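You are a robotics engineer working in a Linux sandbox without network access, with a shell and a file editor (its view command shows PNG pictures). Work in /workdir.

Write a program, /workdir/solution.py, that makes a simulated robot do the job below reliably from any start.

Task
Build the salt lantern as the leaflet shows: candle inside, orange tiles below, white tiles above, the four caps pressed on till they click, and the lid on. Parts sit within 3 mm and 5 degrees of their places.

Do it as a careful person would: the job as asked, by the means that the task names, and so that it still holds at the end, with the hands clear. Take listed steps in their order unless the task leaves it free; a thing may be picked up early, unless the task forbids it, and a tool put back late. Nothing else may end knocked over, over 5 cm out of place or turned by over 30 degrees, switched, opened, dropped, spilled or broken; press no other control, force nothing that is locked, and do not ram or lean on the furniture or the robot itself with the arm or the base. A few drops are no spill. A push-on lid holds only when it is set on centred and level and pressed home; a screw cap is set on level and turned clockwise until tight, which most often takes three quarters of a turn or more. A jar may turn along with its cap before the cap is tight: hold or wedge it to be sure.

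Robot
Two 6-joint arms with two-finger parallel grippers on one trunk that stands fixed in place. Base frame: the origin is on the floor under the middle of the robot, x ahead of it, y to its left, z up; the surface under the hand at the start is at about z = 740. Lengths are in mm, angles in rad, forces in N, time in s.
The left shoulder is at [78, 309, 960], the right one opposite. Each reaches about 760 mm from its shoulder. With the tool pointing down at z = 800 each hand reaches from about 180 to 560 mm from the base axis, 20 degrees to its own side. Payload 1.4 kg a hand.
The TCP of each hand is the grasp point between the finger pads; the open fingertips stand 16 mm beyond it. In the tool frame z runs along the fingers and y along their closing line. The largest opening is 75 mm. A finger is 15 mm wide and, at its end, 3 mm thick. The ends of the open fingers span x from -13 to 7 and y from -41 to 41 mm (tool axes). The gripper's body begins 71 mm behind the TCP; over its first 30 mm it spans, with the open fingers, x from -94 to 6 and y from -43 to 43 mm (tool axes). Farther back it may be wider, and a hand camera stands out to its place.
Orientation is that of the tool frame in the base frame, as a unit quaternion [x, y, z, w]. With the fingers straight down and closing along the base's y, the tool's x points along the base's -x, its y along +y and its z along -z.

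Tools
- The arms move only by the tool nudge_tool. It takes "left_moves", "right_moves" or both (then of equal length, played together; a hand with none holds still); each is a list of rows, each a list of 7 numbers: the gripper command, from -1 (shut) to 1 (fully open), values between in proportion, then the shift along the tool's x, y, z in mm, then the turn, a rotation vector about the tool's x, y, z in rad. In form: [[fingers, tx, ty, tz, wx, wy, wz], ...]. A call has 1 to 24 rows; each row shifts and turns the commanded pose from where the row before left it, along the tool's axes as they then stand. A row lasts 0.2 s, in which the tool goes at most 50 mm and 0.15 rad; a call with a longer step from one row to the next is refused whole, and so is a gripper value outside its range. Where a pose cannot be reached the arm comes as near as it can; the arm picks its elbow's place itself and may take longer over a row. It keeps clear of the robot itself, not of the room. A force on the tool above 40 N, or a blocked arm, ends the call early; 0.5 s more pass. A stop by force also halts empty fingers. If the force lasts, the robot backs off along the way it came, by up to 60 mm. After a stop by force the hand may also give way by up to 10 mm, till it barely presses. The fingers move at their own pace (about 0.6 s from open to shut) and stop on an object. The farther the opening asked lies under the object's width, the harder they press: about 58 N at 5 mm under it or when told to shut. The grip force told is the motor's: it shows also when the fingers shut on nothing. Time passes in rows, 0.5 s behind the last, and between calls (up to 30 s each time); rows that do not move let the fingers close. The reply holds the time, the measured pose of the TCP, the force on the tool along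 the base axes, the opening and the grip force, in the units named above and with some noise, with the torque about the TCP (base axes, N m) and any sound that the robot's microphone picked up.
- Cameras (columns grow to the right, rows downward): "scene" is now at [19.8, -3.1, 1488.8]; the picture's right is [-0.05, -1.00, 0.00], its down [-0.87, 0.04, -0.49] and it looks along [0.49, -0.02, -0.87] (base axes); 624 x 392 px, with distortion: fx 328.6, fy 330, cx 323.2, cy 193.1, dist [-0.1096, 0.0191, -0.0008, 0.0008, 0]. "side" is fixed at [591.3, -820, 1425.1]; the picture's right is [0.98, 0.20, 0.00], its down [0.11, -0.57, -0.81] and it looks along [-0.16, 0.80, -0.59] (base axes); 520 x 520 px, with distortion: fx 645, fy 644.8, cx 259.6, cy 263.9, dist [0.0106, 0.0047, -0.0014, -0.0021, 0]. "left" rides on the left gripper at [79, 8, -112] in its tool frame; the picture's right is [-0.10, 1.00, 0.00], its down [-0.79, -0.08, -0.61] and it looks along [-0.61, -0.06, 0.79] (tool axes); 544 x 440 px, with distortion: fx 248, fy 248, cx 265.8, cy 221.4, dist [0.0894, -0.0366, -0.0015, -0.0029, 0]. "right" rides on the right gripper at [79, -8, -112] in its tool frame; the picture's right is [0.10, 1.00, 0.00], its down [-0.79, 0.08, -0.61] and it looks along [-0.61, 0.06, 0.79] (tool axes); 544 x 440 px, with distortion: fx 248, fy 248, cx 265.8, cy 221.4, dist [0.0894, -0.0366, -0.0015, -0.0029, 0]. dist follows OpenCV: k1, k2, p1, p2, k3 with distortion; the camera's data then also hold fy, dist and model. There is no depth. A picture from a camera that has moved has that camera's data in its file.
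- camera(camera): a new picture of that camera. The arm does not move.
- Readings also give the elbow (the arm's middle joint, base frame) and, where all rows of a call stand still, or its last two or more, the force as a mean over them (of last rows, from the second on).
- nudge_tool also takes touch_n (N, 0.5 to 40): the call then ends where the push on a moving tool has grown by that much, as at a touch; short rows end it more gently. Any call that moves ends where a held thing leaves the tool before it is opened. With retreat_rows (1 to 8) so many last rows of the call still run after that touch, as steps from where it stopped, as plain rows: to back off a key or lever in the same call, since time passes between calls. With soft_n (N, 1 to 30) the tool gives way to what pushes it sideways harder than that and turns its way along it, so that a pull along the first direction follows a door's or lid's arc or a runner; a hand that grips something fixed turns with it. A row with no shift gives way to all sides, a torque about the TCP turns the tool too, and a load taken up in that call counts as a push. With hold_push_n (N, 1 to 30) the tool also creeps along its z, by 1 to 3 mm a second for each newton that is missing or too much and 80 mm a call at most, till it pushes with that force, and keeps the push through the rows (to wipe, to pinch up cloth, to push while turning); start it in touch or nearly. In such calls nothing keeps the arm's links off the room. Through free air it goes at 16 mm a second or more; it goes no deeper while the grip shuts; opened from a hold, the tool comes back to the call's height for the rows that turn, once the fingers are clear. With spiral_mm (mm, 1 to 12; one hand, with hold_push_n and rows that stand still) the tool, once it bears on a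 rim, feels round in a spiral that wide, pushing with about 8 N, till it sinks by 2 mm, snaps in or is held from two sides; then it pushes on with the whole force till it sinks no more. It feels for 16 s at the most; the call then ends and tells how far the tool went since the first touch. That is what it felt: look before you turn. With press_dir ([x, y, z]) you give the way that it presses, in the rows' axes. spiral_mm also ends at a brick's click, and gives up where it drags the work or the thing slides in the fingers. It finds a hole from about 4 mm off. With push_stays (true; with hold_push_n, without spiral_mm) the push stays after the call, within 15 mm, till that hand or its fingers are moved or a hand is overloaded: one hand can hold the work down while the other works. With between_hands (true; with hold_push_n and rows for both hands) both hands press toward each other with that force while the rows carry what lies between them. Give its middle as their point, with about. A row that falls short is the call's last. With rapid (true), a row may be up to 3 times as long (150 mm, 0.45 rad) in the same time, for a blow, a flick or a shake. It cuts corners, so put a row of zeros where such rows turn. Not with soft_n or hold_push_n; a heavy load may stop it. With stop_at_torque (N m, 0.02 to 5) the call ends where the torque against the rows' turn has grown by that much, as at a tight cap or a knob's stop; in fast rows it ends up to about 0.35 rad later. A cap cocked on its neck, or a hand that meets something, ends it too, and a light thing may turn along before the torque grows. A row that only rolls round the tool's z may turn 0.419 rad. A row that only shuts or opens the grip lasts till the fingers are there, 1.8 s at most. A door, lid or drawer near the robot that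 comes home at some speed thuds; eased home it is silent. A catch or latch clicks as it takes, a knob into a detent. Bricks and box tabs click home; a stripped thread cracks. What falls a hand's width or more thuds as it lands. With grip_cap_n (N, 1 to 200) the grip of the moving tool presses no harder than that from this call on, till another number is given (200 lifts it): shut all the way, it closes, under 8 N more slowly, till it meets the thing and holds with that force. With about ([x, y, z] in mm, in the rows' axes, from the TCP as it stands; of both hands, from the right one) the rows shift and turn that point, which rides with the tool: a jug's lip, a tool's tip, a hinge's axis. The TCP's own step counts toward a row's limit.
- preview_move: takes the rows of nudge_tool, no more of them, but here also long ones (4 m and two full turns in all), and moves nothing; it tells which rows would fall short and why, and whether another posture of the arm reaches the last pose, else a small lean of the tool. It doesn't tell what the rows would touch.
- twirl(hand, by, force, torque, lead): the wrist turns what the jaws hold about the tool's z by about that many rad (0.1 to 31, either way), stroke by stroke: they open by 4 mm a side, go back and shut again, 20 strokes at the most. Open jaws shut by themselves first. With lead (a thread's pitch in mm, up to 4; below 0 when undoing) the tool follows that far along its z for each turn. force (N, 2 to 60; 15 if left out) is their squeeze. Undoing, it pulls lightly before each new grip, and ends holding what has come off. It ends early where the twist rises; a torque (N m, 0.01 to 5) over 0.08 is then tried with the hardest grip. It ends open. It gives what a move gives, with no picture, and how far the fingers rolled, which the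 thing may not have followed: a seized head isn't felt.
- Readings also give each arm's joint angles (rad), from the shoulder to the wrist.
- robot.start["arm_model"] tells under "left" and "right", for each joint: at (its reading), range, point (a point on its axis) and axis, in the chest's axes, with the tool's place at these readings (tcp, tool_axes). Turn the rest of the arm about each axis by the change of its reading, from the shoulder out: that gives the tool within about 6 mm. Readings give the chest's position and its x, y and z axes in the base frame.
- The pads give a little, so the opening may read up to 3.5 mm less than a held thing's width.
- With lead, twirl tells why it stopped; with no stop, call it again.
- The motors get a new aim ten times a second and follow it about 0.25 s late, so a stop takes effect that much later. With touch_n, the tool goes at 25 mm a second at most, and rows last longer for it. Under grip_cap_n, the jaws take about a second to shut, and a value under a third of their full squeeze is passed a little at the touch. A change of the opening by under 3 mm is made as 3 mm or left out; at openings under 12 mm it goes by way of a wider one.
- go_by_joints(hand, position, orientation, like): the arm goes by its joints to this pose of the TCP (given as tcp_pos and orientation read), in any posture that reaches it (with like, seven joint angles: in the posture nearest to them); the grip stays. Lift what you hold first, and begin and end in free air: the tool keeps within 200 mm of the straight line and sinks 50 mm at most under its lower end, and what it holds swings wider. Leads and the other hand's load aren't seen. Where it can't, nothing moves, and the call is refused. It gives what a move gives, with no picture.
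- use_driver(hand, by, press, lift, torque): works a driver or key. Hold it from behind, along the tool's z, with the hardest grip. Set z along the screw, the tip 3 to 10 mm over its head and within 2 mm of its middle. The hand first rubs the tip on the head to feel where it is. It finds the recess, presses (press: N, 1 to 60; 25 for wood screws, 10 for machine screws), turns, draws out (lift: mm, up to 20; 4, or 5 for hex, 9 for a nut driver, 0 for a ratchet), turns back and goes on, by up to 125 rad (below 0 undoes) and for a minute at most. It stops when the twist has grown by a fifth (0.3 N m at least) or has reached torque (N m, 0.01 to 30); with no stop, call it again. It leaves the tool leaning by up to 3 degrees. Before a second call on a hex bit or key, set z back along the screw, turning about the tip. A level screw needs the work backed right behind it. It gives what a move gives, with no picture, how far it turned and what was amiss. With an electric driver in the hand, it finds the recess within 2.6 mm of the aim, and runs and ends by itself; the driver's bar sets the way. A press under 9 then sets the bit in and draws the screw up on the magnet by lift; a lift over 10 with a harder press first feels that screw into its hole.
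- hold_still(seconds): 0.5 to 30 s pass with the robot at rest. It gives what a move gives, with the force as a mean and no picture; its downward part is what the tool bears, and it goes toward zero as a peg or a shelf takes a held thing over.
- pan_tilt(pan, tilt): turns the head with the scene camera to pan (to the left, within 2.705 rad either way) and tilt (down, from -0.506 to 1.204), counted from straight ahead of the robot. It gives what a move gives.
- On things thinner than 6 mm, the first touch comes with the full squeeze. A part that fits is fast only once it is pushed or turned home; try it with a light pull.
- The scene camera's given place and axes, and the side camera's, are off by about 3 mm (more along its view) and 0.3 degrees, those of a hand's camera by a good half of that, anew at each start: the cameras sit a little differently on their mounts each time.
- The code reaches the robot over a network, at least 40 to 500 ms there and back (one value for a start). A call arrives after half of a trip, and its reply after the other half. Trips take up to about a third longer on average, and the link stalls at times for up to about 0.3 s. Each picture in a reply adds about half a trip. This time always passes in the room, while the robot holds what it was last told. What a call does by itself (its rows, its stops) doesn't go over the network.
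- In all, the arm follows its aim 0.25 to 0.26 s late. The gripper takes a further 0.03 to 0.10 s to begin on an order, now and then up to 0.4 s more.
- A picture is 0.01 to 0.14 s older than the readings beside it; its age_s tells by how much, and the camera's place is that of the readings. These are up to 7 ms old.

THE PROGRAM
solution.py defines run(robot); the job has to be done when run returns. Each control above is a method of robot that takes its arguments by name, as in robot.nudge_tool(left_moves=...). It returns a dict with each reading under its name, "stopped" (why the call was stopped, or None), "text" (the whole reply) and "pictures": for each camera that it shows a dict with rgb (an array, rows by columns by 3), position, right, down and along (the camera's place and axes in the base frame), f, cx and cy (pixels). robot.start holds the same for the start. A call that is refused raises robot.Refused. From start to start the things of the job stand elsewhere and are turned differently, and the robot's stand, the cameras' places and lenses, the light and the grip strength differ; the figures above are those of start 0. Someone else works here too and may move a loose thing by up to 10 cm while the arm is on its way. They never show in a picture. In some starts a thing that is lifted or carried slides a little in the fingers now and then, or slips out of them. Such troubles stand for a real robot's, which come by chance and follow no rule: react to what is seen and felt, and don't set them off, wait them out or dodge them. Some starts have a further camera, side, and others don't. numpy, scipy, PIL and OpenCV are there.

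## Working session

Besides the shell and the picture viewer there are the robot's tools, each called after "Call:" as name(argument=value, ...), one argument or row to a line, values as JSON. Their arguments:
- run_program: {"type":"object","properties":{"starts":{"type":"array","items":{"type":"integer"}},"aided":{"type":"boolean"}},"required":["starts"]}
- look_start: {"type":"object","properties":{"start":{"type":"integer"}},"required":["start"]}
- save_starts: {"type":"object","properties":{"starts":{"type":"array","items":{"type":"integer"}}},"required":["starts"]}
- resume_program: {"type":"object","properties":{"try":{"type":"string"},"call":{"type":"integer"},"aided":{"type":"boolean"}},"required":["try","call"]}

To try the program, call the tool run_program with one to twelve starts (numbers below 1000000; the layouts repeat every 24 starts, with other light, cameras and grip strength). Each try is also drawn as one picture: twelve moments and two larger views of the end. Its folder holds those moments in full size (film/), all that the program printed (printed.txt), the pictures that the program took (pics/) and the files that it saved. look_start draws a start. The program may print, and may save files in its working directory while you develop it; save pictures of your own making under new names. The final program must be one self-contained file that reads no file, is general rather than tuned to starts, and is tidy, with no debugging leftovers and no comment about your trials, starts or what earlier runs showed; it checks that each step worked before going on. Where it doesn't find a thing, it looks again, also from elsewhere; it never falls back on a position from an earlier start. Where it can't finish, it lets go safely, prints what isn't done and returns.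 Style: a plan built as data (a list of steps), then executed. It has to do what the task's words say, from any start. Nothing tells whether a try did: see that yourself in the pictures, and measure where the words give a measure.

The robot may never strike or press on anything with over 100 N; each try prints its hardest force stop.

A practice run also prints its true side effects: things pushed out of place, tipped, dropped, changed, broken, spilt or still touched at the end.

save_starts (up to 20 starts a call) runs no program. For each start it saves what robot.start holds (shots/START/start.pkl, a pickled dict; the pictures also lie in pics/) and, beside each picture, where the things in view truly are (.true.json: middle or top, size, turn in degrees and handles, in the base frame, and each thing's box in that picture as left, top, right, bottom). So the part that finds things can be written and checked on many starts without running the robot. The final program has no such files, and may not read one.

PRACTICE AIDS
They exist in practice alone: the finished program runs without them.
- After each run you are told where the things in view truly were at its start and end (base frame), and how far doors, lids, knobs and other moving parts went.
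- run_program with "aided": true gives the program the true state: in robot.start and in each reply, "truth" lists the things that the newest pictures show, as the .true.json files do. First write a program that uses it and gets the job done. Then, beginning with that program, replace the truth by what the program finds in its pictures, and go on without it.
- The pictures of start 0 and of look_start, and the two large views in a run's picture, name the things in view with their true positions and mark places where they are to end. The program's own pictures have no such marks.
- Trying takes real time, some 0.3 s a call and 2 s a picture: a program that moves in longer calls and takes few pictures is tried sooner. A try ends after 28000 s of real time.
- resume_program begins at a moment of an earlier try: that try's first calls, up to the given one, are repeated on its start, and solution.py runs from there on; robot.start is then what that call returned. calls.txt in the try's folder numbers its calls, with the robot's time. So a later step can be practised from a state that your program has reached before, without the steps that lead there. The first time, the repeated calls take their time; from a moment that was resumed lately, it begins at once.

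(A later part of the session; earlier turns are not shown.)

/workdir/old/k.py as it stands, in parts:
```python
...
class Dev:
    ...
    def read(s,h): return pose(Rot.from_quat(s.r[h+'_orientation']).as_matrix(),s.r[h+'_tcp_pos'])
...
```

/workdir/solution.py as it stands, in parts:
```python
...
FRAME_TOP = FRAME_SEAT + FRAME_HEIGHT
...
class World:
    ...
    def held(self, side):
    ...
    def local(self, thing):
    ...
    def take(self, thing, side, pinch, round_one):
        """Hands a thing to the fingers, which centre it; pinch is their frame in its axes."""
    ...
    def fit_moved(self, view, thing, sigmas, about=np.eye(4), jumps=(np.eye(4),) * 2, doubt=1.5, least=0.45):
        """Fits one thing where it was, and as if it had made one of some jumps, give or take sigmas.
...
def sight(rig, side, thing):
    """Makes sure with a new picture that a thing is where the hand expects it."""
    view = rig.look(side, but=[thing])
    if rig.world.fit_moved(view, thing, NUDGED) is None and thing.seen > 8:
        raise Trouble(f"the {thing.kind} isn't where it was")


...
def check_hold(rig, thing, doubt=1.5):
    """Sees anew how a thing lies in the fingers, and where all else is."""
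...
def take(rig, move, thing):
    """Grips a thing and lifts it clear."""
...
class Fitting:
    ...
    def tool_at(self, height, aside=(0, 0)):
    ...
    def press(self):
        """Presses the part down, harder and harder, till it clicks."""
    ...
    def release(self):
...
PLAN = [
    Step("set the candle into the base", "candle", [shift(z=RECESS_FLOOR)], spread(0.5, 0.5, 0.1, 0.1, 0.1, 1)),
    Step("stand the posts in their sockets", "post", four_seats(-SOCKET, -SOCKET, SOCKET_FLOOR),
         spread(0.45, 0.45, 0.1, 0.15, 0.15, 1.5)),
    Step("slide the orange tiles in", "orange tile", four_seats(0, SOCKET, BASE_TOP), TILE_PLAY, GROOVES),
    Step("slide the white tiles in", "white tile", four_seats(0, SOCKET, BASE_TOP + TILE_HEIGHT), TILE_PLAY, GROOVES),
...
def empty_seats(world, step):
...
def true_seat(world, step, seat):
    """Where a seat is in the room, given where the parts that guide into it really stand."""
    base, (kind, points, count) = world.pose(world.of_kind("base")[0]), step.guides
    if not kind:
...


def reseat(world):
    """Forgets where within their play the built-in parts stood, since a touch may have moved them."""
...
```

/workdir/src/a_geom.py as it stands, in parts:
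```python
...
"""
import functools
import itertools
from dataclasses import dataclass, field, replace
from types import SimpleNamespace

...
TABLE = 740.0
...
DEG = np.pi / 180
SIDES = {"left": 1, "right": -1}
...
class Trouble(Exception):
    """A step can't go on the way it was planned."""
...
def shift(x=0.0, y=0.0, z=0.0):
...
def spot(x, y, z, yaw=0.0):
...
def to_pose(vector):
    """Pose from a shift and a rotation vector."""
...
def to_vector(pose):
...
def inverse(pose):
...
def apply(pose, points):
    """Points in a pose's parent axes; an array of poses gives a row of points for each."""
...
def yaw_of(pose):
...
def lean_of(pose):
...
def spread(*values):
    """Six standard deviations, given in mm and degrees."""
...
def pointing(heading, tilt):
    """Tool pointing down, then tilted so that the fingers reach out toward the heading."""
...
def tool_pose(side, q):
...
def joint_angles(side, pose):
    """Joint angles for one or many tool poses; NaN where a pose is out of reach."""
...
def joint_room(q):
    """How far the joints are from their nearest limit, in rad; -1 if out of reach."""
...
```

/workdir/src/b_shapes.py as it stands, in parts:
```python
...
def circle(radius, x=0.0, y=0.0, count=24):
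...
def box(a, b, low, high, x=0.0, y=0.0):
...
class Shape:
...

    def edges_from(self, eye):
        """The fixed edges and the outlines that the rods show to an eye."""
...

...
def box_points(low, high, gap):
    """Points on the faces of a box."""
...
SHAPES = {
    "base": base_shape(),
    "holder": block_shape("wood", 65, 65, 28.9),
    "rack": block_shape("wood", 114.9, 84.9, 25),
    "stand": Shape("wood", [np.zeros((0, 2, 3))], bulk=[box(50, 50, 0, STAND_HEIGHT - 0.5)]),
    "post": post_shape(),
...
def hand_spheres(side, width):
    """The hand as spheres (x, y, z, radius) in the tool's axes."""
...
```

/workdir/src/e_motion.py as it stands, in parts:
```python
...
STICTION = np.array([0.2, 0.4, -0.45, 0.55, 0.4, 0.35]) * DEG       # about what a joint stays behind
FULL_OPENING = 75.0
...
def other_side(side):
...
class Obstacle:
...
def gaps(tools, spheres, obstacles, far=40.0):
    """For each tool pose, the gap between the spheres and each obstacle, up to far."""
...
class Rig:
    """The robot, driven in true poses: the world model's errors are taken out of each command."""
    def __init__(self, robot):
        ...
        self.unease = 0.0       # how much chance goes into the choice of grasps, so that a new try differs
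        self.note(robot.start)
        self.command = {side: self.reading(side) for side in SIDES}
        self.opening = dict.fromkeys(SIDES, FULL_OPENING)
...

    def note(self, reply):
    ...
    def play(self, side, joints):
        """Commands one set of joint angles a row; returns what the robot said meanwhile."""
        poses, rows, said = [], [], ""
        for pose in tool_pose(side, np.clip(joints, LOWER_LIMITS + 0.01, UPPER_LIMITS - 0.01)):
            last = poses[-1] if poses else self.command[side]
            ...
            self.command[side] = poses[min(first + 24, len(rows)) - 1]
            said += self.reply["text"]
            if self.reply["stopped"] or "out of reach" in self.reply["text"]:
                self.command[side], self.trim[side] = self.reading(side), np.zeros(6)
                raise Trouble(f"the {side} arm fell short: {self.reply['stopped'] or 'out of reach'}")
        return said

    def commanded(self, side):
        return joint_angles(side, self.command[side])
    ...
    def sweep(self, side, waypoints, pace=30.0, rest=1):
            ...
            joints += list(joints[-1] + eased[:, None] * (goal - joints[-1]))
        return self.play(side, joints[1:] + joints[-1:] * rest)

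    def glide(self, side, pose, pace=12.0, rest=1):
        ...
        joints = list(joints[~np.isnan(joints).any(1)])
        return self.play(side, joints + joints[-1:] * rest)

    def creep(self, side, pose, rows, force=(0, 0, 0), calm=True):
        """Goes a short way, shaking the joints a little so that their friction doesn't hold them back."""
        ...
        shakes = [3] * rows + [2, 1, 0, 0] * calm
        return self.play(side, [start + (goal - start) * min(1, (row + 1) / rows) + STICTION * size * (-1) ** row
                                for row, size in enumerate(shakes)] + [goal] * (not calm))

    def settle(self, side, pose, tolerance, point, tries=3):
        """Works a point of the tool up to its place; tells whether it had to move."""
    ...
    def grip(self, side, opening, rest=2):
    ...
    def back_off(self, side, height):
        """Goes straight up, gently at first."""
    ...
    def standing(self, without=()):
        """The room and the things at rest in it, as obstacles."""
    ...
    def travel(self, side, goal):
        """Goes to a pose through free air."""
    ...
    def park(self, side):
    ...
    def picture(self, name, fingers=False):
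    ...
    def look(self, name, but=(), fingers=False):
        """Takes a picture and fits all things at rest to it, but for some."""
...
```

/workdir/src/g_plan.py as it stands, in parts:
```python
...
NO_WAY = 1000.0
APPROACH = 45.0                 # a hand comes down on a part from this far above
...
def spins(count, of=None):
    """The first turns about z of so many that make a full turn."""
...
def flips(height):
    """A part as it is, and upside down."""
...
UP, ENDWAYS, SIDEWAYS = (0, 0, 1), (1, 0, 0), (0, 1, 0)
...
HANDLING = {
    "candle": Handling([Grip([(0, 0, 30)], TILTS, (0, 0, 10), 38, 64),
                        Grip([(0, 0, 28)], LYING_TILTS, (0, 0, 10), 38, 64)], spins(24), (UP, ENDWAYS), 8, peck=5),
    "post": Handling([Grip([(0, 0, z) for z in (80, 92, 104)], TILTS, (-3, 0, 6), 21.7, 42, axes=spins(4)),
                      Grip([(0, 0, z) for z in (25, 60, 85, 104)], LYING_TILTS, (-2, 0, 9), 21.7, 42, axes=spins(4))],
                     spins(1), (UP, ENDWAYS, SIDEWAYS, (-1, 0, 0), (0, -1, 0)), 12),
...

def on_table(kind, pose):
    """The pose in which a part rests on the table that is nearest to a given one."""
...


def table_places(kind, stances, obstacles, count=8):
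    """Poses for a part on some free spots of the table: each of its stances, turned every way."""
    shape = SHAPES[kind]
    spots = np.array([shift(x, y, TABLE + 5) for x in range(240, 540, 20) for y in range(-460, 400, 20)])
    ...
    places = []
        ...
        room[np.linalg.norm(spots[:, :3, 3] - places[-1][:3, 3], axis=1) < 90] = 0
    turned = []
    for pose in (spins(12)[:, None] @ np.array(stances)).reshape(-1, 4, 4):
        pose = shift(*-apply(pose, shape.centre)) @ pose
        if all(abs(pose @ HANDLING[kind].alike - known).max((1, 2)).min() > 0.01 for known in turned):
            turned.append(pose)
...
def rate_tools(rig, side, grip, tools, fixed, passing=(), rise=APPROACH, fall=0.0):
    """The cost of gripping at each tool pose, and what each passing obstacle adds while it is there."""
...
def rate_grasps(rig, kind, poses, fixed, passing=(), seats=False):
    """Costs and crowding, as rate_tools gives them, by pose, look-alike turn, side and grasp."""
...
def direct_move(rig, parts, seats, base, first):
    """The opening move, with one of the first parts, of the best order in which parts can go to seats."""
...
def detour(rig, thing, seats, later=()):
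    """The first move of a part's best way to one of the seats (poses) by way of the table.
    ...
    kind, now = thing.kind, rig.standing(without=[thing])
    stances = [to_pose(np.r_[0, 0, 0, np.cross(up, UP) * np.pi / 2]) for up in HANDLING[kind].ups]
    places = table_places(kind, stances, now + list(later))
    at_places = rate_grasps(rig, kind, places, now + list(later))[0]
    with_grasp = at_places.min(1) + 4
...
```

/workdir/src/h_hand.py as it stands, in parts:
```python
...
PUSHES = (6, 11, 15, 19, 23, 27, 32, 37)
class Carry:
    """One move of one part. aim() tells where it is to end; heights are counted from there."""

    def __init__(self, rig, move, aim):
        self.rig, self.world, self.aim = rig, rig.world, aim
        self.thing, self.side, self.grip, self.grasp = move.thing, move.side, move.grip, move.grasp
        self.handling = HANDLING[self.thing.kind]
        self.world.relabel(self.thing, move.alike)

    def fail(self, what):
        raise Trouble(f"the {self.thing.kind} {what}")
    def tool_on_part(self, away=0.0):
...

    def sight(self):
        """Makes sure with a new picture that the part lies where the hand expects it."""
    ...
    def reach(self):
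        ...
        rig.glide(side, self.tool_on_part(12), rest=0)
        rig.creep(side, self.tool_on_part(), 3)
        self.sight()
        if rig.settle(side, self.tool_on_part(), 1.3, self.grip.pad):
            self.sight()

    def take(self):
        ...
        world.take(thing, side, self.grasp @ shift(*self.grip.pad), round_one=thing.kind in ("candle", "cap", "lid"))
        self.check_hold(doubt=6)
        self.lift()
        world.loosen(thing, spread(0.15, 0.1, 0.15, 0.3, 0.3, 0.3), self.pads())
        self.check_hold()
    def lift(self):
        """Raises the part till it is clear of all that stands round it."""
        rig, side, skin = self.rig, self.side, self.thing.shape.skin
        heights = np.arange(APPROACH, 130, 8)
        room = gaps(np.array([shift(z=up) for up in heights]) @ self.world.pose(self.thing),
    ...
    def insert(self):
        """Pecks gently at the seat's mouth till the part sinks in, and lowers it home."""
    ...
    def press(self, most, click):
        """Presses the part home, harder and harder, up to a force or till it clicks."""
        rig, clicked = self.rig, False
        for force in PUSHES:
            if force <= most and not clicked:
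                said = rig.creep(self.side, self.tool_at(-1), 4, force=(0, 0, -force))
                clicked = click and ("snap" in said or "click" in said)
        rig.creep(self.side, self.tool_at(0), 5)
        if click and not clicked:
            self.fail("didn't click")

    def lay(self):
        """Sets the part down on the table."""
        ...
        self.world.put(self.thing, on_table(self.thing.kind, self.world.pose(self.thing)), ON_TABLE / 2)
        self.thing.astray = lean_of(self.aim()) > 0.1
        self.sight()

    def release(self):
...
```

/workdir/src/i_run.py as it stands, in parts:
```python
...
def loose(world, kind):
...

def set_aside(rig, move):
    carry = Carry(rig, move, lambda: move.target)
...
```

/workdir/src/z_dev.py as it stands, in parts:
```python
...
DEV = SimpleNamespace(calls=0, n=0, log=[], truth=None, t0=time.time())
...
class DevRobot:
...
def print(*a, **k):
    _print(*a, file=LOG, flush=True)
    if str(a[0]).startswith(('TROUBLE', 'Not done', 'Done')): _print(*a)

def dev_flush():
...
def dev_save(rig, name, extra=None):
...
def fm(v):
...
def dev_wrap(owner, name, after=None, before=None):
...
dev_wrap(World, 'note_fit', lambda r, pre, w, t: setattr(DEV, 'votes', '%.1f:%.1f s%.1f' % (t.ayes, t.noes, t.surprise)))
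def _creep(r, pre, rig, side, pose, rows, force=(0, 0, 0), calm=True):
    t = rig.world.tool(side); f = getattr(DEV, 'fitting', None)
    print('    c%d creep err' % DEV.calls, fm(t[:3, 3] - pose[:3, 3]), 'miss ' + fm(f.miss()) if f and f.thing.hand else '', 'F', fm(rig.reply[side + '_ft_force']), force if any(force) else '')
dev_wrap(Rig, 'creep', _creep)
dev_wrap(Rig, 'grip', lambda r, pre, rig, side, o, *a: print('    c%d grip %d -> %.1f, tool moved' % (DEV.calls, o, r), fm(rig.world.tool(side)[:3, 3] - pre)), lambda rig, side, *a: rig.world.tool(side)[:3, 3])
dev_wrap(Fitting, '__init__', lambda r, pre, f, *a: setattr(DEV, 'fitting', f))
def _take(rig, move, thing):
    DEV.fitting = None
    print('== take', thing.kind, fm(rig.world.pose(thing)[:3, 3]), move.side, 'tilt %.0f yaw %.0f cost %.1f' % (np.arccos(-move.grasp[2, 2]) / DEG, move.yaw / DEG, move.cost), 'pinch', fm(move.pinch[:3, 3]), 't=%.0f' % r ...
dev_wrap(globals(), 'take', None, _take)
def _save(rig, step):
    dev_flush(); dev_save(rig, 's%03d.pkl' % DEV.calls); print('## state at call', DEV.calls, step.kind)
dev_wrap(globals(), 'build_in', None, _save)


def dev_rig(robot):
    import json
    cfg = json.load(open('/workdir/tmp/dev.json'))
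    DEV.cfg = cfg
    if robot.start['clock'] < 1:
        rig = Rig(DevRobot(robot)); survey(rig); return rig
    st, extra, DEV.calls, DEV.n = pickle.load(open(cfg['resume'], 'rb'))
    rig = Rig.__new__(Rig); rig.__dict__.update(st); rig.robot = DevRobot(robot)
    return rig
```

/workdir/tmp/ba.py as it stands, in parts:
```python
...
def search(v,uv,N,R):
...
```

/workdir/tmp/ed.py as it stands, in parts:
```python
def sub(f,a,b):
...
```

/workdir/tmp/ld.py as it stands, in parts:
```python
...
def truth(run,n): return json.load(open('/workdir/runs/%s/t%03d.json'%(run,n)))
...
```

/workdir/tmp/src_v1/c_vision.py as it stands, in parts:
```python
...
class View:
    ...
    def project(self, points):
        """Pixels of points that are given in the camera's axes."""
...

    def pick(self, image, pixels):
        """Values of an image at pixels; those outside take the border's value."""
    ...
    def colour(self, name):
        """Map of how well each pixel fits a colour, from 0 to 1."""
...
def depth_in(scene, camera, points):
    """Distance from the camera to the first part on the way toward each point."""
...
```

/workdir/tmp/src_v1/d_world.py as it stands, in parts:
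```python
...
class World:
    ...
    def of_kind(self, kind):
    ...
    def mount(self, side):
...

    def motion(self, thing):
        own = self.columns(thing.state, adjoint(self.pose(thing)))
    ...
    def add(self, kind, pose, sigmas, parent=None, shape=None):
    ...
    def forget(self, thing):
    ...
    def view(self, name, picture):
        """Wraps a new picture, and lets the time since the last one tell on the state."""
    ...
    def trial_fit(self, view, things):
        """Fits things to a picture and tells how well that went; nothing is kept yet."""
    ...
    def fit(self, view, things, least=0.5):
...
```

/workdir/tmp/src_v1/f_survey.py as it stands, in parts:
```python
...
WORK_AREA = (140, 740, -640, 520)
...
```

```bash
cd /workdir && git --version 2>/dev/null; cp -r src tmp/src_v2 && mv src/i_run.py src/j_run.py && mv src/h_hand.py src/i_hand.py && cat > src/h_find.py <<'E'


# ---------------------------------------------------------------- seeking what is missing

ANYHOW = spread(1.5, 1.5, 1.5, 2.5, 2.5, 2.5)
SEARCH_SPOTS = [(x, y, TABLE) for x in (210, 400, 590) for y in range(-520, 400, 180)]


class Clue:
    """What one picture tells of a missing part: where its colour shows instead of the expected one."""

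    def __init__(self, rig, view, kind):
        self.world, self.view, self.kind = copy.deepcopy(rig.world), view, kind
        self.camera, rays, size = rig.world.camera(view), view.rays(), view.clear.shape
        depth = (self.camera[2, 3] - TABLE) / (-rays @ self.camera[2, :3]).clip(0.05)
        colours = np.full(len(rays), "mat", "U8")
        for thing in rig.world.things:
            own = depth_in([(thing.shape, rig.world.pose(thing))], self.camera, rays)
            colours[own < depth], depth = thing.shape.colour, np.minimum(own, depth)
        expected = np.max([view.colour(name) * cv2.dilate((colours == name).reshape(size).astype(np.uint8), np.ones((3, 3)))
                           for name in np.unique(colours)], 0)
        self.depth, self.points = depth.reshape(size), apply(self.camera, rays * depth[:, None]).reshape(size + (3,))
        self.evidence = (view.colour(SHAPES[kind].colour) - expected.clip(0.15)) * view.clear
        room = next(obstacle for obstacle in rig.room if obstacle.owner == "leaflet")
        x, y, _ = np.moveaxis(self.points, -1, 0)
        ahead, aside, _ = np.moveaxis(apply(inverse(room.pose), self.points), -1, 0)
        self.within = ((x > WORK_AREA[0]) & (x < WORK_AREA[1]) & (y > WORK_AREA[2]) & (y < rig.wall)
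                       & ((ahead < 0) | (abs(aside) > LEAFLET[0] + 60)))

    def suspects(self):
        """The middles of the largest patches of the part's colour that nothing accounts for."""
        mask = cv2.morphologyEx(((self.evidence > 0.4) & self.within).astype(np.uint8), cv2.MORPH_OPEN, np.ones((3, 3)))
        count, patches = cv2.connectedComponents(mask)
        areas = np.bincount(patches.ravel(), (mask * (self.depth / self.view.focal[0]) ** 2).ravel(), count)
        least = 0.25 * np.sort(SHAPES[self.kind].high - SHAPES[self.kind].low)[:2].prod()
        return [np.median(self.points[patches == patch], 0) for patch in np.argsort(-areas)[:3] if areas[patch] > min(least, 200)]

    def at(self, points):
        """The evidence at points in the camera's axes; none where they are hidden."""
        pixels = self.view.project(points)
        return self.view.pick(self.evidence, pixels) * (np.linalg.norm(points, axis=-1) < self.view.pick(self.depth, pixels) + 3)

    def support(self, poses):
        """The evidence summed over the part's outline, for each pose."""
        points, areas = SHAPES[self.kind].faces
        poses = inverse(self.camera) @ poses
        points, areas = apply(poses, points), areas @ poses[:, :3, :3].swapaxes(1, 2)
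        shown = (-(points * areas).sum(2)).clip(0) / np.linalg.norm(points, axis=2) ** 3
        return (self.at(points) * shown).sum(1) * np.linalg.norm(poses[:, :3, 3], axis=1).mean() ** 2

    def votes(self, pose, sigmas):
        """How many of the part's edges the picture bears out, and how many it doesn't."""
        thing = self.world.add(self.kind, pose, sigmas)
        trial = self.world.trial_fit(self.view, [thing])
        self.world.forget(thing)
        return (trial.ayes, trial.noes + 0.03 * trial.surprise ** 2) if trial else (0, 0)


def guess_poses(clues, kind, point, rng):
    """Poses near a point in which a part would best cover the patches of its colour."""
    shape = SHAPES[kind]
    radius = np.linalg.norm(shape.high - shape.low) / 2

    def support(poses):
        poses[:, 2, 3] += (TABLE - apply(poses, shape.faces[0])[..., 2].min(1)).clip(0)
        return sum(clue.support(poses) for clue in clues)

    def placed(rotations, centres):
        poses = np.tile(np.eye(4), (len(centres), 1, 1))
        poses[:, :3, :3], poses[:, :3, 3] = rotations.as_matrix(), centres
        return poses @ shift(*-shape.centre)

    cloud = point + rng.uniform((-70, -70, -20), (70, 70, 90), (60000, 3))
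    glow = sum(clue.at(apply(inverse(clue.camera), cloud)) for clue in clues)
    cloud = cloud[np.argsort(-glow)[:int(radius * 4)]]
    centres = cloud[rng.integers(len(cloud), size=4000)] + rng.normal(size=(4000, 3)) * radius / 5
    poses = placed(Rotation.random(len(centres), rng), centres)
    poses[:300] = [on_table(kind, pose) for pose in poses[:300]]
    for size, kept in zip(np.geomspace(0.25 * radius, 0.4, 16), np.geomspace(80, 12, 16).astype(int)):
        poses = poses[np.argsort(-support(poses))[:kept]]
        steps = rng.normal(size=(kept, 20, 6)) * size * (np.arange(20) > 0)[:, None] * (rng.random((kept, 20, 6)) < 0.6)
        steps = steps.reshape(-1, 6)
        tries = np.repeat(poses, 20, 0) @ placed(Rotation.from_rotvec(steps[:, 3:] * 1.5 / radius), shape.centre + steps[:, :3])
        poses = tries[support(tries).reshape(kept, 20).argmax(1) + 20 * np.arange(kept)]
    poses = (poses[:, None, None] @ flips(shape.bulk[0, 1, 2])[:, None] @ spins(4)).reshape(-1, 4, 4)
    resting = np.array([on_table(kind, pose) for pose in poses])
    guesses, scores = [], np.r_[1.05 * support(resting), support(poses)]
    for index in np.argsort(-scores):
        pose = np.r_[resting, poses][index]
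        if scores[index] > max(0, 0.8 * scores.max()) and all(mismatch(kind, pose, known) > 4 for known, _ in guesses):
            guesses.append((pose, ON_TABLE / 2 if index < len(resting) else ANYHOW))
    return guesses[:14]


def vantage_points(rig, point, distances, count):
    """Sides and tool poses from which the hands' cameras see a point well, in different directions."""
    world, choices = rig.world, []
    tools = np.array([shift(*point) @ pointing(heading * DEG, tilt * DEG) @ shift(-20, 0, -distance)
                      for heading in range(-120, 121, 30) for tilt in range(-30, 60, 15) for distance in distances])
    scene = [(thing.shape, world.pose(thing)) for thing in world.things]
    around = point + box_points((-15, -15, 6), (15, 15, 16), 30)
    for side in SIDES:
        usable = joint_room(joint_angles(side, tools) - world.x[world.arms[side].offset]) > 0.2
        for tool in tools[usable][gaps(tools[usable], hand_spheres(side, FULL_OPENING), rig.standing()).min(1) > 25]:
            camera = tool @ world.mount(side)
            sights = apply(inverse(camera), around)
            hidden = (depth_in(scene, camera, sights) < np.linalg.norm(sights, axis=1)).mean()
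            away = camera[:3, 3] - point
            choices.append([2 * hidden + np.linalg.norm(away) / 200 + 0.3 * world.rng.random(), side, tool,
                            away / np.linalg.norm(away)])
    chosen = []
    while choices and len(chosen) < count:
        choices.sort(key=lambda choice: -choice[0])
        _, side, tool, direction = choices.pop()
        chosen.append((side, tool))
        for choice in choices:
            choice[0] += 3 * np.exp((choice[3] @ direction - 1) / 0.2)
    return sorted(chosen, key=lambda choice: choice[0])


def clue_from(rig, side, tool, kind):
    rig.park(other_side(side))
    rig.opening[side] = FULL_OPENING
    rig.travel(side, tool)
    return Clue(rig, rig.look(side), kind)


def examine(rig, kind, point, seats):
    """Looks at a place from close by. If a missing part is there, adds it to the world and returns it."""
    world, room = rig.world, rig.room
    rig.room = room + [Obstacle(shift(*point), np.array([box(40, 40, -20, 45)]))]
    try:
        clues = [clue_from(rig, side, tool, kind) for side, tool in vantage_points(rig, point, (110, 150, 200), 3)]
    finally:
        rig.room = room
    if not clues:
        return None
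    guesses = [(*guess, None) for guess in guess_poses(clues, kind, point, world.rng)]
    guesses += [(world.base_pose() @ seat, SEATED, seat) for seat in seats]
    votes = np.array([np.sum([clue.votes(pose, sigmas) for clue in clues], 0) for pose, sigmas, _ in guesses]).reshape(-1, 2)
    merits = votes @ (1, -1) + [0.7 * len(clues) * (seat is not None) for _, _, seat in guesses]
    if not guesses or votes[merits.argmax()] @ (1, -1.3) < 1:
        return None
    pose, sigmas, seat = guesses[merits.argmax()]
    thing = world.add(kind, pose, sigmas)
    world.fit(clues[-1].view, [thing])
    thing.seat, thing.astray = seat, seat is None and not (lean_of(pose) < 0.01 and pose[2, 3] < TABLE + 1)
    return thing


def seek(rig, kind, seats):
    """Finds a missing part: with the head's camera first, then with the hands', spot by spot."""
    last = rig.world.last_seen.get(kind, (400, 0, TABLE))
    spots = sorted(SEARCH_SPOTS, key=lambda place: np.hypot(place[0] - last[0], place[1] - last[1]))

    def clues():
        for side in SIDES:
            rig.park(side)
        yield Clue(rig, rig.look("scene"), kind)
        for place in [(last[0], last[1], TABLE + 30)] + spots:
            for side, tool in vantage_points(rig, np.array(place, float), (200, 250), 1):
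                yield clue_from(rig, side, tool, kind)

    for _ in range(2):
        examined = []
        for clue in clues():
            for point in clue.suspects():
                if all(np.linalg.norm(point - known) > 35 for known in examined):
                    examined.append(point)
                    if examine(rig, kind, point, seats):
                        return
    raise Trouble(f"a {kind} is nowhere to be seen")
E
cd tmp && python3 - <<'E'
from ed import sub
sub('a_geom.py',"import functools\n","import contextlib\nimport copy\nimport functools\n")
sub('a_geom.py',"from dataclasses import dataclass, field, replace","from dataclasses import dataclass, field")
sub('b_shapes.py','''    def edges_from(self, eye):''','''    @functools.cached_property
    def faces(self):
        """Points all over the part, and for each the outward normal times its share of the area."""
        gap, patches = np.linalg.norm(self.high - self.low) / 11, []
        for (low, high), axis, end in itertools.product(self.boxes, range(3), (0, 1)):
            counts = np.where(np.arange(3) == axis, 1, np.ceil((high - low) / gap).clip(2)).astype(int)
            parts = (np.indices(counts).reshape(3, -1).T + 0.5) / counts
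            parts[:, axis] = end
            area = np.delete(high - low, axis).prod() / len(parts) * (2 * end - 1)
            patches += [(low + part * (high - low), np.eye(3)[axis] * area) for part in parts]
        for (x, y, radius, low, high), (a, b) in itertools.product(self.rods, circle(1, count=12)):
            count = int((high - low) / gap) + 1
            patches += [((x + a * radius, y + b * radius, z), np.array([a, b, 0]) * np.pi * radius * (high - low) / 6 / count)
                        for z in low + (np.arange(count) + 0.5) / count * (high - low)]
            patches += [((x + 0.7 * a * radius, y + 0.7 * b * radius, z), (0, 0, sign * np.pi * radius ** 2 / 12))
                        for z, sign in ((low, -1), (high, 1))]
        return tuple(np.array(column) for column in zip(*patches))

    def edges_from(self, eye):''')
sub('c_vision.py','''    def pick(self, image, pixels):''','''    def rays(self):
        """The unit ray of each pixel, row by row, in the camera's axes."""
        pixels = np.indices(self.clear.shape)[::-1].reshape(2, -1).T
        flat = cv2.undistortPoints(((pixels - self.middle) / self.focal)[:, None], np.eye(3), self.lens)[:, 0]
        return np.c_[flat, np.ones(len(flat))] / np.sqrt(1 + (flat ** 2).sum(1, keepdims=True))

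    def pick(self, image, pixels):''')
sub('d_world.py','''    def motion(self, thing):''','''    def base_pose(self):
        return self.pose(self.of_kind("base")[0])

    def motion(self, thing):''')
sub('g_plan.py','''def on_table(kind, pose):''','''def mismatch(kind, pose, other):
    """How far apart two poses of a part put its corners, but for turns that leave it the same."""
    corners = box_points(SHAPES[kind].low, SHAPES[kind].high, 1000)
    return np.linalg.norm(apply(pose @ HANDLING[kind].alike, corners) - apply(other, corners), axis=2).max(1).min()


def on_table(kind, pose):''')
E
sed -n 1,12p /workdir/tmp/summ.py; grep -h "truth\|name" /workdir/runs/015_start2/t001.json | head -c 1500
```

```text
import sys,re
for d in sys.argv[1:]:
    import os
    f=d+'/log.txt' if os.path.exists(d+'/log.txt') else d+'/printed.txt'
    out=[];cur=None
    for l in open(f):
        if l.startswith('== take'):
            m=re.match(r'== take (.*?) \[.*?\] (\w+) tilt (\S+)',l);cur=[m[1].replace(' tile','')[:4]+':'+m[2][0]+m[3],0,''];out.append(cur)
        elif cur and '-1.5)' in l: cur[1]+=1
        elif cur and 'MOVED' in l:
            v=[float(x) for x in re.search(r' d\[(.*?)\]',l)[1].split()]
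            big=max(map(abs,v[:3]))>3 or max(map(abs,v[3:]))>4
[{"name": "battery candle", "centre": [433.0, 367.0, 771.0], "size": [38.0, 38.0, 62.0], "yaw": -57.0, "tilt": 0, "foot_top_z": [740.0, 802.0]}, {"name": "grooved post", "centre": [602.0, 165.0, 822.0], "size": [22.0, 22.0, 138.0], "yaw": -24.0, "tilt": 0, "foot_top_z": [753.0, 891.0]}, {"name": "grooved post", "centre": [573.0, 101.0, 822.0], "size": [22.0, 22.0, 138.0], "yaw": -24.0, "tilt": 0, "foot_top_z": [753.0, 891.0]}, {"name": "grooved post", "centre": [637.0, 72.0, 822.0], "size": [22.0, 22.0, 138.0], "yaw": 156.0, "tilt": 0, "foot_top_z": [753.0, 891.0]}, {"name": "grooved post", "centre": [666.0, 136.0, 822.0], "size": [22.0, 22.0, 138.0], "yaw": 156.0, "tilt": 0, "foot_top_z": [753.0, 891.0]}, {"name": "orange salt tile", "centre": [446.0, -250.0, 777.0], "size": [80.0, 8.0, 52.0], "yaw": -8.0, "tilt": 0, "foot_top_z": [751.0, 803.0]}, {"name": "orange salt tile", "centre": [559.0, -307.0, 777.0], "size": [80.0, 8.0, 52.0], "yaw": -8.0, "tilt": 0, "foot_top_z": [751.0, 803.0]}, {"name": "orange salt tile", "centre": [435.0, -329.0, 777.0], "size": [80.0, 8.0, 52.0], "yaw": -8.0, "tilt": 0, "foot_top_z": [751.0, 803.0]}, {"name": "orange salt tile", "centre": [548.0, -386.0, 777.0], "size": [80.0, 8.0, 52.0], "yaw": -8.0, "tilt": 0, "foot_top_z": [751.0, 803.0]}, {"name": "white salt tile", "centre": [565.0, -267.0, 777.0], "size": [80.0, 8.0, 52.0], "yaw": -8.0, "tilt": 0, "foot_top_z": [751.0, 803.0]}, {"name": "white salt tile", "centre": [440.0, -289.0, 777.0]
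```

```bash
cd /workdir && ls src tmp/src_v2 && grep -n "def faces\|def rays\|def base_pose\|def mismatch" src/*.py && cat tmp/ed.py && cat tmp/summ.py
```

```text
src:
a_geom.py
b_shapes.py
c_vision.py
d_world.py
e_motion.py
f_survey.py
g_plan.py
h_find.py
i_hand.py
j_run.py
z_dev.py

tmp/src_v2:
a_geom.py
b_shapes.py
c_vision.py
d_world.py
e_motion.py
f_survey.py
g_plan.py
h_hand.py
i_run.py
z_dev.py
src/b_shapes.py:65:    def faces(self):
src/c_vision.py:48:    def rays(self):
src/d_world.py:109:    def base_pose(self):
src/g_plan.py:92:def mismatch(kind, pose, other):
def sub(f,a,b):
    f='/workdir/src/'+f if '/' not in f else f
    s=open(f).read(); assert s.count(a)==1,(f,a,s.count(a)); open(f,'w').write(s.replace(a,b))
import sys,re
for d in sys.argv[1:]:
    import os
    f=d+'/log.txt' if os.path.exists(d+'/log.txt') else d+'/printed.txt'
    out=[];cur=None
    for l in open(f):
        if l.startswith('== take'):
            m=re.match(r'== take (.*?) \[.*?\] (\w+) tilt (\S+)',l);cur=[m[1].replace(' tile','')[:4]+':'+m[2][0]+m[3],0,''];out.append(cur)
        elif cur and '-1.5)' in l: cur[1]+=1
        elif cur and 'MOVED' in l:
            v=[float(x) for x in re.search(r' d\[(.*?)\]',l)[1].split()]
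            big=max(map(abs,v[:3]))>3 or max(map(abs,v[3:]))>4
            cur[2]+=('M' if big else 'm') if 'held' in l else ('N' if big else 'n')
        elif cur and 'LOST' in l: cur[2]+='L'
        elif cur and 'TROUBLE' in l: cur[2]+='<'+l.strip()[8:50]+'>'
    print(d.split('/')[-1],' '.join('%s/%d%s'%tuple(c) for c in out))
```

```bash
cd /workdir/tmp && python3 - <<'E'
from ed import sub
sub('h_find.py','''        room = next(obstacle for obstacle in rig.room if obstacle.owner == "leaflet")
        x, y, _ = np.moveaxis(self.points, -1, 0)
        ahead, aside, _ = np.moveaxis(apply(inverse(room.pose), self.points), -1, 0)
        self.within = ((x > WORK_AREA[0]) & (x < WORK_AREA[1]) & (y > WORK_AREA[2]) & (y < rig.wall)
                       & ((ahead < 0) | (abs(aside) > LEAFLET[0] + 60)))
''','''        room = {obstacle.owner: obstacle for obstacle in rig.room}
        x, y, _ = np.moveaxis(self.points, -1, 0)
        ahead, aside, _ = np.moveaxis(apply(inverse(room["leaflet"].pose), self.points), -1, 0)
        self.within = ((x > WORK_AREA[0]) & (x < WORK_AREA[1]) & (y > WORK_AREA[2]) & (y < room["wall"].boxes[0, 0, 1] - 35)
                       & ((ahead < -8) | (abs(aside) > LEAFLET[0] + 100)))
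''')
sub('h_find.py','''SEARCH_SPOTS =''','''SEATED = spread(0.7, 0.7, 0.3, 0.5, 0.5, 1)
SEARCH_SPOTS =''')
sub('e_motion.py','''        self.note(robot.start)
''','''        self.heard = ""         # what the replies have told since this was last emptied
        self.note(robot.start)
''')
sub('e_motion.py','''        """Commands one set of joint angles a row; returns what the robot said meanwhile."""
        poses, rows, said = [], [], ""
''','''        """Commands one set of joint angles a row."""
        poses, rows = [], []
''')
sub('e_motion.py','''            said += self.reply["text"]
''','''            self.heard += self.reply["text"]
''')
sub('e_motion.py','''        return said

''','''
''')
sub('e_motion.py',"return self.play(side, joints[1:]","self.play(side, joints[1:]")
sub('e_motion.py',"return self.play(side, joints + joints[-1:] * rest)","self.play(side, joints + joints[-1:] * rest)")
sub('e_motion.py','''        return self.play(side, [start + (goal - start) * min(1, (row + 1) / rows) + STICTION * size * (-1) ** row
                                for''','''        self.play(side, [start + (goal - start) * min(1, (row + 1) / rows) + STICTION * size * (-1) ** row
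                         for''')

sub('i_hand.py','''    """One move of one part. aim() tells where it is to end; heights are counted from there."""
''','''    """One move of one part. aim() tells where it is to end; heights are counted from there.

    As a context, it frees the hand when the move goes wrong.
    """
''')
sub('i_hand.py','''    def fail(self, what):''','''    def __enter__(self):
        return self

    def __exit__(self, kind, *_):
        if kind:
            self.give_up()

    def fail(self, what):''')
sub('i_hand.py','''    def sight(self):''','''    def sight(self, least=0.45):''')
sub('i_hand.py','''is None and thing.seen > 8:''','''is None and thing.seen > 8 and thing.fit < least:''')
sub('i_hand.py','''        rig.creep(side, self.tool_on_part(), 3)
        self.sight()
        if rig.settle(side, self.tool_on_part(), 1.3, self.grip.pad):
            self.sight()
''','''        rig.creep(side, self.tool_on_part(), 3)
        self.sight(0.2)
        if rig.settle(side, self.tool_on_part(), 1.3, self.grip.pad):
            self.sight(0.2)
''')
sub('i_hand.py','''        self.check_hold(doubt=6)
        self.lift()
''','''        rig.heard = ""
        self.check_hold(doubt=6)
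        self.lift()
''')
sub('i_hand.py','''        rig, side, skin = self.rig, self.side, self.thing.shape.skin
''','''        rig, side, skin, self.lifted = self.rig, self.side, self.thing.shape.skin, True
''')
sub('i_hand.py','''        self.handling = HANDLING[self.thing.kind]
''','''        self.handling, self.lifted = HANDLING[self.thing.kind], False
''')
sub('i_hand.py','''        rig, clicked = self.rig, False
        for force in PUSHES:
            if force <= most and not clicked:
                said = rig.creep(self.side, self.tool_at(-1), 4, force=(0, 0, -force))
                clicked = click and ("snap" in said or "click" in said)
        rig.creep(self.side, self.tool_at(0), 5)
        if click and not clicked:
            self.fail("didn't click")
''','''        def clicked():
            return click and re.search("heard.*(snap|click)", self.rig.heard)

        for force in PUSHES:
            if force <= most and not clicked():
                self.rig.creep(self.side, self.tool_at(-1), 4, force=(0, 0, -force))
        self.rig.creep(self.side, self.tool_at(0), 5)
        if click and not clicked():
            self.fail("didn't click")
''')
sub('a_geom.py',"import itertools\n","import itertools\nimport re\n")
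sub('i_hand.py','''        self.thing.astray = lean_of(self.aim()) > 0.1
        self.sight()
''','''        self.thing.astray = lean_of(self.aim()) > 0.1
        self.sight()
''')
s=open('/workdir/src/i_hand.py').read()
s+='''
    def lay_anywhere(self):
        """Sets the part down on a free spot, in a stance that the grasp allows."""
        rig, kind, tool = self.rig, self.thing.kind, self.world.tool(self.side)
        places = table_places(kind, stances(kind, HANDLING[kind].alike), rig.standing())
        tools = places @ inverse(self.world.local(self.thing))
        cost = rate_tools(rig, self.side, self.grip, tools, rig.standing())[0]
        cost += np.linalg.norm(tools[:, :3, 3] - tool[:3, 3], axis=1) / 100 + 10 * (abs(places[:, 2, 2]) < 0.5)
        if cost.min(initial=NO_WAY) >= NO_WAY:
            self.fail("can't be set down anywhere")
        self.aim = lambda: places[cost.argmin()]
        self.lay()

    def give_up(self):
        """Sets down what the fingers still hold, or else notes that it is lost, and draws the hand back."""
        rig, world, side, thing = self.rig, self.world, self.side, self.thing
        for _ in range(3):
            with contextlib.suppress(Trouble, rig.robot.Refused):
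                if thing.hand and self.lifted and rig.grip(side, 0) > 3:
                    with contextlib.suppress(Trouble):
                        self.lift()
                    self.lay_anywhere()
        if thing.hand:
            world.lose(thing)
            rig.opening[side] = max(self.grip.opening, min(FULL_OPENING, world.arms[side].width + 12))
        with contextlib.suppress(Trouble):
            rig.grip(side, rig.opening[side])
            if world.tool(side)[2, 3] < TABLE + 200:
                rig.back_off(side, APPROACH)
'''
open('/workdir/src/i_hand.py','w').write(s)

sub('g_plan.py','''def table_places(kind, stances, obstacles, count=8):
    """Poses for a part on some free spots of the table: each of its stances, turned every way."""
''','''def table_places(kind, obstacles, count=8):
    """Poses for a part on some free spots of the table: each of its stances, turned every way."""
''')
sub('g_plan.py','''    turned = []
    for pose in (spins(12)[:, None] @ np.array(stances)).reshape(-1, 4, 4):
''','''    turned = []
    stances = [to_pose(np.r_[0, 0, 0, np.cross(up, UP) * np.pi / 2]) for up in HANDLING[kind].ups]
    for pose in (spins(12)[:, None] @ np.array(stances)).reshape(-1, 4, 4):
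''')
sub('g_plan.py','''    stances = [to_pose(np.r_[0, 0, 0, np.cross(up, UP) * np.pi / 2]) for up in HANDLING[kind].ups]
    places = table_places(kind, stances, now + list(later))
''','''    places = table_places(kind, now + list(later))
''')
sub('i_hand.py','''        places = table_places(kind, stances(kind, HANDLING[kind].alike), rig.standing())
''','''        places = (table_places(kind, rig.standing())[:, None] @ self.handling.alike).reshape(-1, 4, 4)
''')

s=open('/workdir/src/j_run.py').read()
s=s[:s.index('def set_aside(rig, move):')]+'''def gather(rig, step):
    """Makes sure that a part is known for each empty seat of a step."""
    while len(rig.world.of_kind(step.kind)) < len(step.seats):
        seek(rig, step.kind, [] if step.push else empty_seats(rig.world, step))


def set_aside(rig, move):
    with Carry(rig, move, lambda: move.target) as carry:
        carry.take()
        carry.lay()


def build_in(rig, step, move):
    """Takes a part to its seat, and sees that it sits there."""
    world = rig.world
    with Carry(rig, move, lambda: true_seat(world, step, move.target)) as carry:
        carry.take()
        carry.insert()
        if step.push:
            carry.press(step.push, step.click)
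        carry.release()
    move.thing.seat, move.thing.astray = move.target, False
    reseat(world)
    if not sits(world, rig.look(move.side, but=[move.thing]), move.thing):
        look_closer(rig, move.thing)


def sits(world, view, thing):
    """Whether a picture shows a part in its seat."""
    moved = world.fit_moved(view, thing, spread(1, 1, 3, 1, 1, 1), jumps=[shift(z=up) for up in (0, 7, 14, 24)], doubt=3)
    return moved is not None and mismatch(thing.kind, world.pose(thing), world.base_pose() @ thing.seat) < 3


def look_closer(rig, thing):
    """Settles from several sides whether a part is in its seat."""
    point = apply(rig.world.base_pose() @ thing.seat, thing.shape.centre)
    rig.world.lose(thing)
    found = examine(rig, thing.kind, point, [thing.seat])
    if not found or found.seat is None:
        raise Trouble(f"the {thing.kind} doesn't sit in its place")


def advance(rig, step):
    """Makes one move toward the end of a step; a part that lies astray goes first."""
    gather(rig, step)
    parts, seats, base = loose(rig.world, step.kind), empty_seats(rig.world, step), rig.world.base_pose()
    for first in ([part for part in parts if part.astray], parts):
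        move = first and direct_move(rig, parts, seats, base, first)
        if move:
            return build_in(rig, step, move)
        for part in first:
            move = detour(rig, part, base @ np.array(seats))
            if move:
                return set_aside(rig, move)
    if parts:
        rig.world.lose(parts[0])
        raise Trouble(f"no {step.kind} can be taken where it is")


def make_way(rig):
    """Moves aside the caps and the lid, where the lantern would stand in the way of taking them."""
    world = rig.world
    for step in PLAN:
        gather(rig, step)
    lantern = [Obstacle(world.base_pose(), np.array([box(65, 65, 0, FRAME_TOP + 17)]))]
    built_by_then = [thing for step in PLAN[:-2] for thing in world.of_kind(step.kind)]
    for step in PLAN[-2:]:
        for thing in loose(world, step.kind):
            later = rig.standing(without=built_by_then + loose(world, step.kind)) + lantern
            if rate_grasps(rig, step.kind, world.pose(thing), later)[0].min() > 12:
                move = detour(rig, thing, world.base_pose() @ np.array(step.seats), lantern)
                if move:
                    set_aside(rig, move)


def persist(rig, action, *arguments, tries=6):
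    """Does something, and begins it anew, a little differently each time, if it goes wrong."""
    for attempt in range(tries):
        rig.unease = 2.0 * attempt
        try:
            return action(rig, *arguments)
        except (Trouble, rig.robot.Refused) as trouble:
            print(f"Setback: {trouble}.")
    raise Trouble("too many setbacks in a row")


def carry_out(rig, step):
    for _ in range(len(step.seats) + 12):
        if not empty_seats(rig.world, step):
            return
        persist(rig, advance, step)
    raise Trouble("too many moves")


def run(robot):
    rig, to_do = Rig(robot), list(PLAN)
    try:
        persist(rig, survey, tries=2)
        persist(rig, make_way, tries=3)
        while to_do:
            carry_out(rig, to_do[0])
            print(f"Done: {to_do.pop(0).task}.")
    except Trouble as trouble:
        print(f"Not done ({trouble}): {'; '.join(step.task for step in to_do)}.")
    for side in SIDES:
        with contextlib.suppress(Trouble):
            persist(rig, Rig.park, side, tries=2)
'''
s=s.replace('world.pose(world.of_kind("base")[0])','world.base_pose()')
open('/workdir/src/j_run.py','w').write(s)

s=open('/workdir/src/z_dev.py').read()
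s=s[:s.index('def _creep(')]+'''def _creep(r, pre, rig, side, pose, rows, force=(0, 0, 0), calm=True):
    t = rig.world.tool(side); f = getattr(DEV, 'carry', None)
    print('    c%d creep err' % DEV.calls, fm(t[:3, 3] - pose[:3, 3]), 'miss ' + fm(to_vector(inverse(f.aim()) @ f.world.pose(f.thing))) if f and f.thing.hand and f.thing in f.world.things else '', 'F', fm(rig.reply[side + '_ft_force']), force if any(force) else '')
dev_wrap(Rig, 'creep', _creep)
dev_wrap(Rig, 'grip', lambda r, pre, rig, side, o, *a: print('    c%d grip %d -> %.1f, tool moved' % (DEV.calls, o, r), fm(rig.world.tool(side)[:3, 3] - pre)), lambda rig, side, *a: rig.world.tool(side)[:3, 3])
def _carry(r, pre, c, rig, move, aim):
    DEV.carry = c; DEV.moves += 1
    f = lambda T: '%.0f head %.0f' % (np.arctan2(-T[2, 0], -T[2, 2]) / DEG, np.arctan2(-T[0, 1], T[1, 1]) / DEG)
    P = rig.world.pose(c.thing)
    print('== take', c.thing.kind, fm(apply(P, c.thing.shape.centre)), move.side, 'tilt', f(P @ move.grasp), 'w%d cost %.1f' % (move.grip.width, move.cost), 'pinch', fm(apply(move.grasp, move.grip.pad)),
          '->', fm(apply(aim(), c.thing.shape.centre)), 'tilt', f(aim() @ move.grasp), 'move', DEV.moves, 't=%.0f' % rig.reply['clock'])
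dev_wrap(Carry, '__init__', _carry)
DEV.moves = 0
def _save(rig, step):
    dev_flush(); dev_save(rig, 's%03d.pkl' % DEV.calls); print('## state at call', DEV.calls, step.kind)
    if DEV.moves >= DEV.cfg.get('parts', 99): raise KeyboardInterrupt
dev_wrap(globals(), 'advance', None, _save)
dev_wrap(Carry, 'give_up', None, lambda c: print('   give_up at call', DEV.calls, sys.exc_info()[1]))
dev_wrap(globals(), 'look_closer', None, lambda rig, t: print('   LOOK CLOSER', t.kind, 'call', DEV.calls))
dev_wrap(Clue, 'suspects', lambda r, pre, c: print('   suspects v%d' % DEV.n, c.kind, [fm(p) for p in r]))
def dev_true(kind, c):
    tr = [t for t in (DEV.truth['things'] if isinstance(DEV.truth, dict) else DEV.truth or []) if kind.split()[-1] in t['name']]
    if not tr: return ''
    t = min(tr, key=lambda t: np.linalg.norm(t['centre'] - c))
    return 'TRUE %s %s tilt %s yaw %s' % (t['name'][:6], fm(t['centre'] - c), t['tilt'], t['yaw'])
def _examined(r, pre, rig, kind, point, seats):
    print('   EXAMINE', kind, fm(point), 'v%d..%d' % (pre + 1, DEV.n), 'seats', len(seats), '->', r and '%s lean %.0f yaw %.0f %s %s' % (
        fm(apply(rig.world.pose(r), r.shape.centre)), lean_of(rig.world.pose(r)) / DEG, yaw_of(rig.world.pose(r)) / DEG,
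        'SEATED' if r.seat is not None else '', dev_true(kind, apply(rig.world.pose(r), r.shape.centre))))
dev_wrap(globals(), 'examine', _examined, lambda *a: DEV.n)

_Rig = Rig.__init__
def _init(self, robot):
    DEV.rig = self; _Rig(self, DevRobot(robot))
Rig.__init__ = _init

# deliberate drops, to practise the recovery: cfg['drops'][start] = {move number: [phase, fraction]}
_sweep = Rig.sweep
def sweep(self, side, waypoints, *a):
    d = DEV.drops.get(str(DEV.moves))
    if d and self.world.held(side) and d[0] == 'travel':
        del DEV.drops[str(DEV.moves)]
        pts = [self.commanded(side)] + list(waypoints)
        L = np.r_[0, np.cumsum([np.linalg.norm(tool_pose(side, p)[:3, 3] - tool_pose(side, q)[:3, 3]) for p, q in zip(pts, pts[1:])])]
        k = int(np.searchsorted(L, d[1] * L[-1])); k = min(max(k, 1), len(pts) - 1)
        mid = pts[k - 1] + (pts[k] - pts[k - 1]) * (d[1] * L[-1] - L[k - 1]) / (L[k] - L[k - 1])
        _sweep(self, side, pts[1:k] + [mid], *a)
        print('   DROP at', fm(self.world.tool(side)[:3, 3]))
        self.grip(side, self.world.arms[side].width + 20, 3); self.grip(side, 0, 3)
        raise Trouble('dropped on purpose')
    _sweep(self, side, waypoints, *a)
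Rig.sweep = sweep

_run = run
def run(robot):
    DEV.cfg = json.load(open('/workdir/tmp/dev.json'))
    DEV.drops = dict(DEV.cfg.get('drops', {}).get(os.getcwd().split('start')[-1].split('_')[0], {}))
    try: _run(robot)
    except KeyboardInterrupt: pass
    except Exception: print(traceback.format_exc()); print('TROUBLE end', traceback.format_exc().splitlines()[-1])
    try:
        dev_save(DEV.rig, 'x%03d.pkl' % DEV.calls)
        if DEV.cfg.get('parts', 99) < 99:
            for h in SIDES: DEV.rig.park(h)
        DEV.rig.picture('scene')
    except Exception: print(traceback.format_exc())
    dev_flush()
'''
s=s.replace("('TROUBLE', 'Not done', 'Done')","('TROUBLE', 'Not done', 'Setback', 'Done: put the lid')")
open('/workdir/src/z_dev.py','w').write(s)
E
cat > /workdir/tmp/go.sh <<'E'
#!/bin/bash
# go.sh '{"parts":99,"drops":{...}}'
cd /workdir; echo "${1:-{\}}" > tmp/dev.json; cat tmp/dev.json; cat src/[a-z]_*.py > solution.py; python3 -B -c "import solution"; python3 -m pyflakes solution.py 2>/dev/null
E
cd /workdir; tmp/go.sh; python3 tmp/t13.py | head -5
```

```text
{}
right cost 5.3 w18 take tilt 40 head -15 -> [ 49. -49. 152.] up [0. 0. 1.] put tilt 40 head -0 0.40689945220947266
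None 0.42371487617492676
candle 0
  direct right cost 11.9 w38 take tilt -25 head -0 -> [ 0.  0. 50.] up [0. 0. 1.] put tilt 65 head 15 0.4s
candle 170
```

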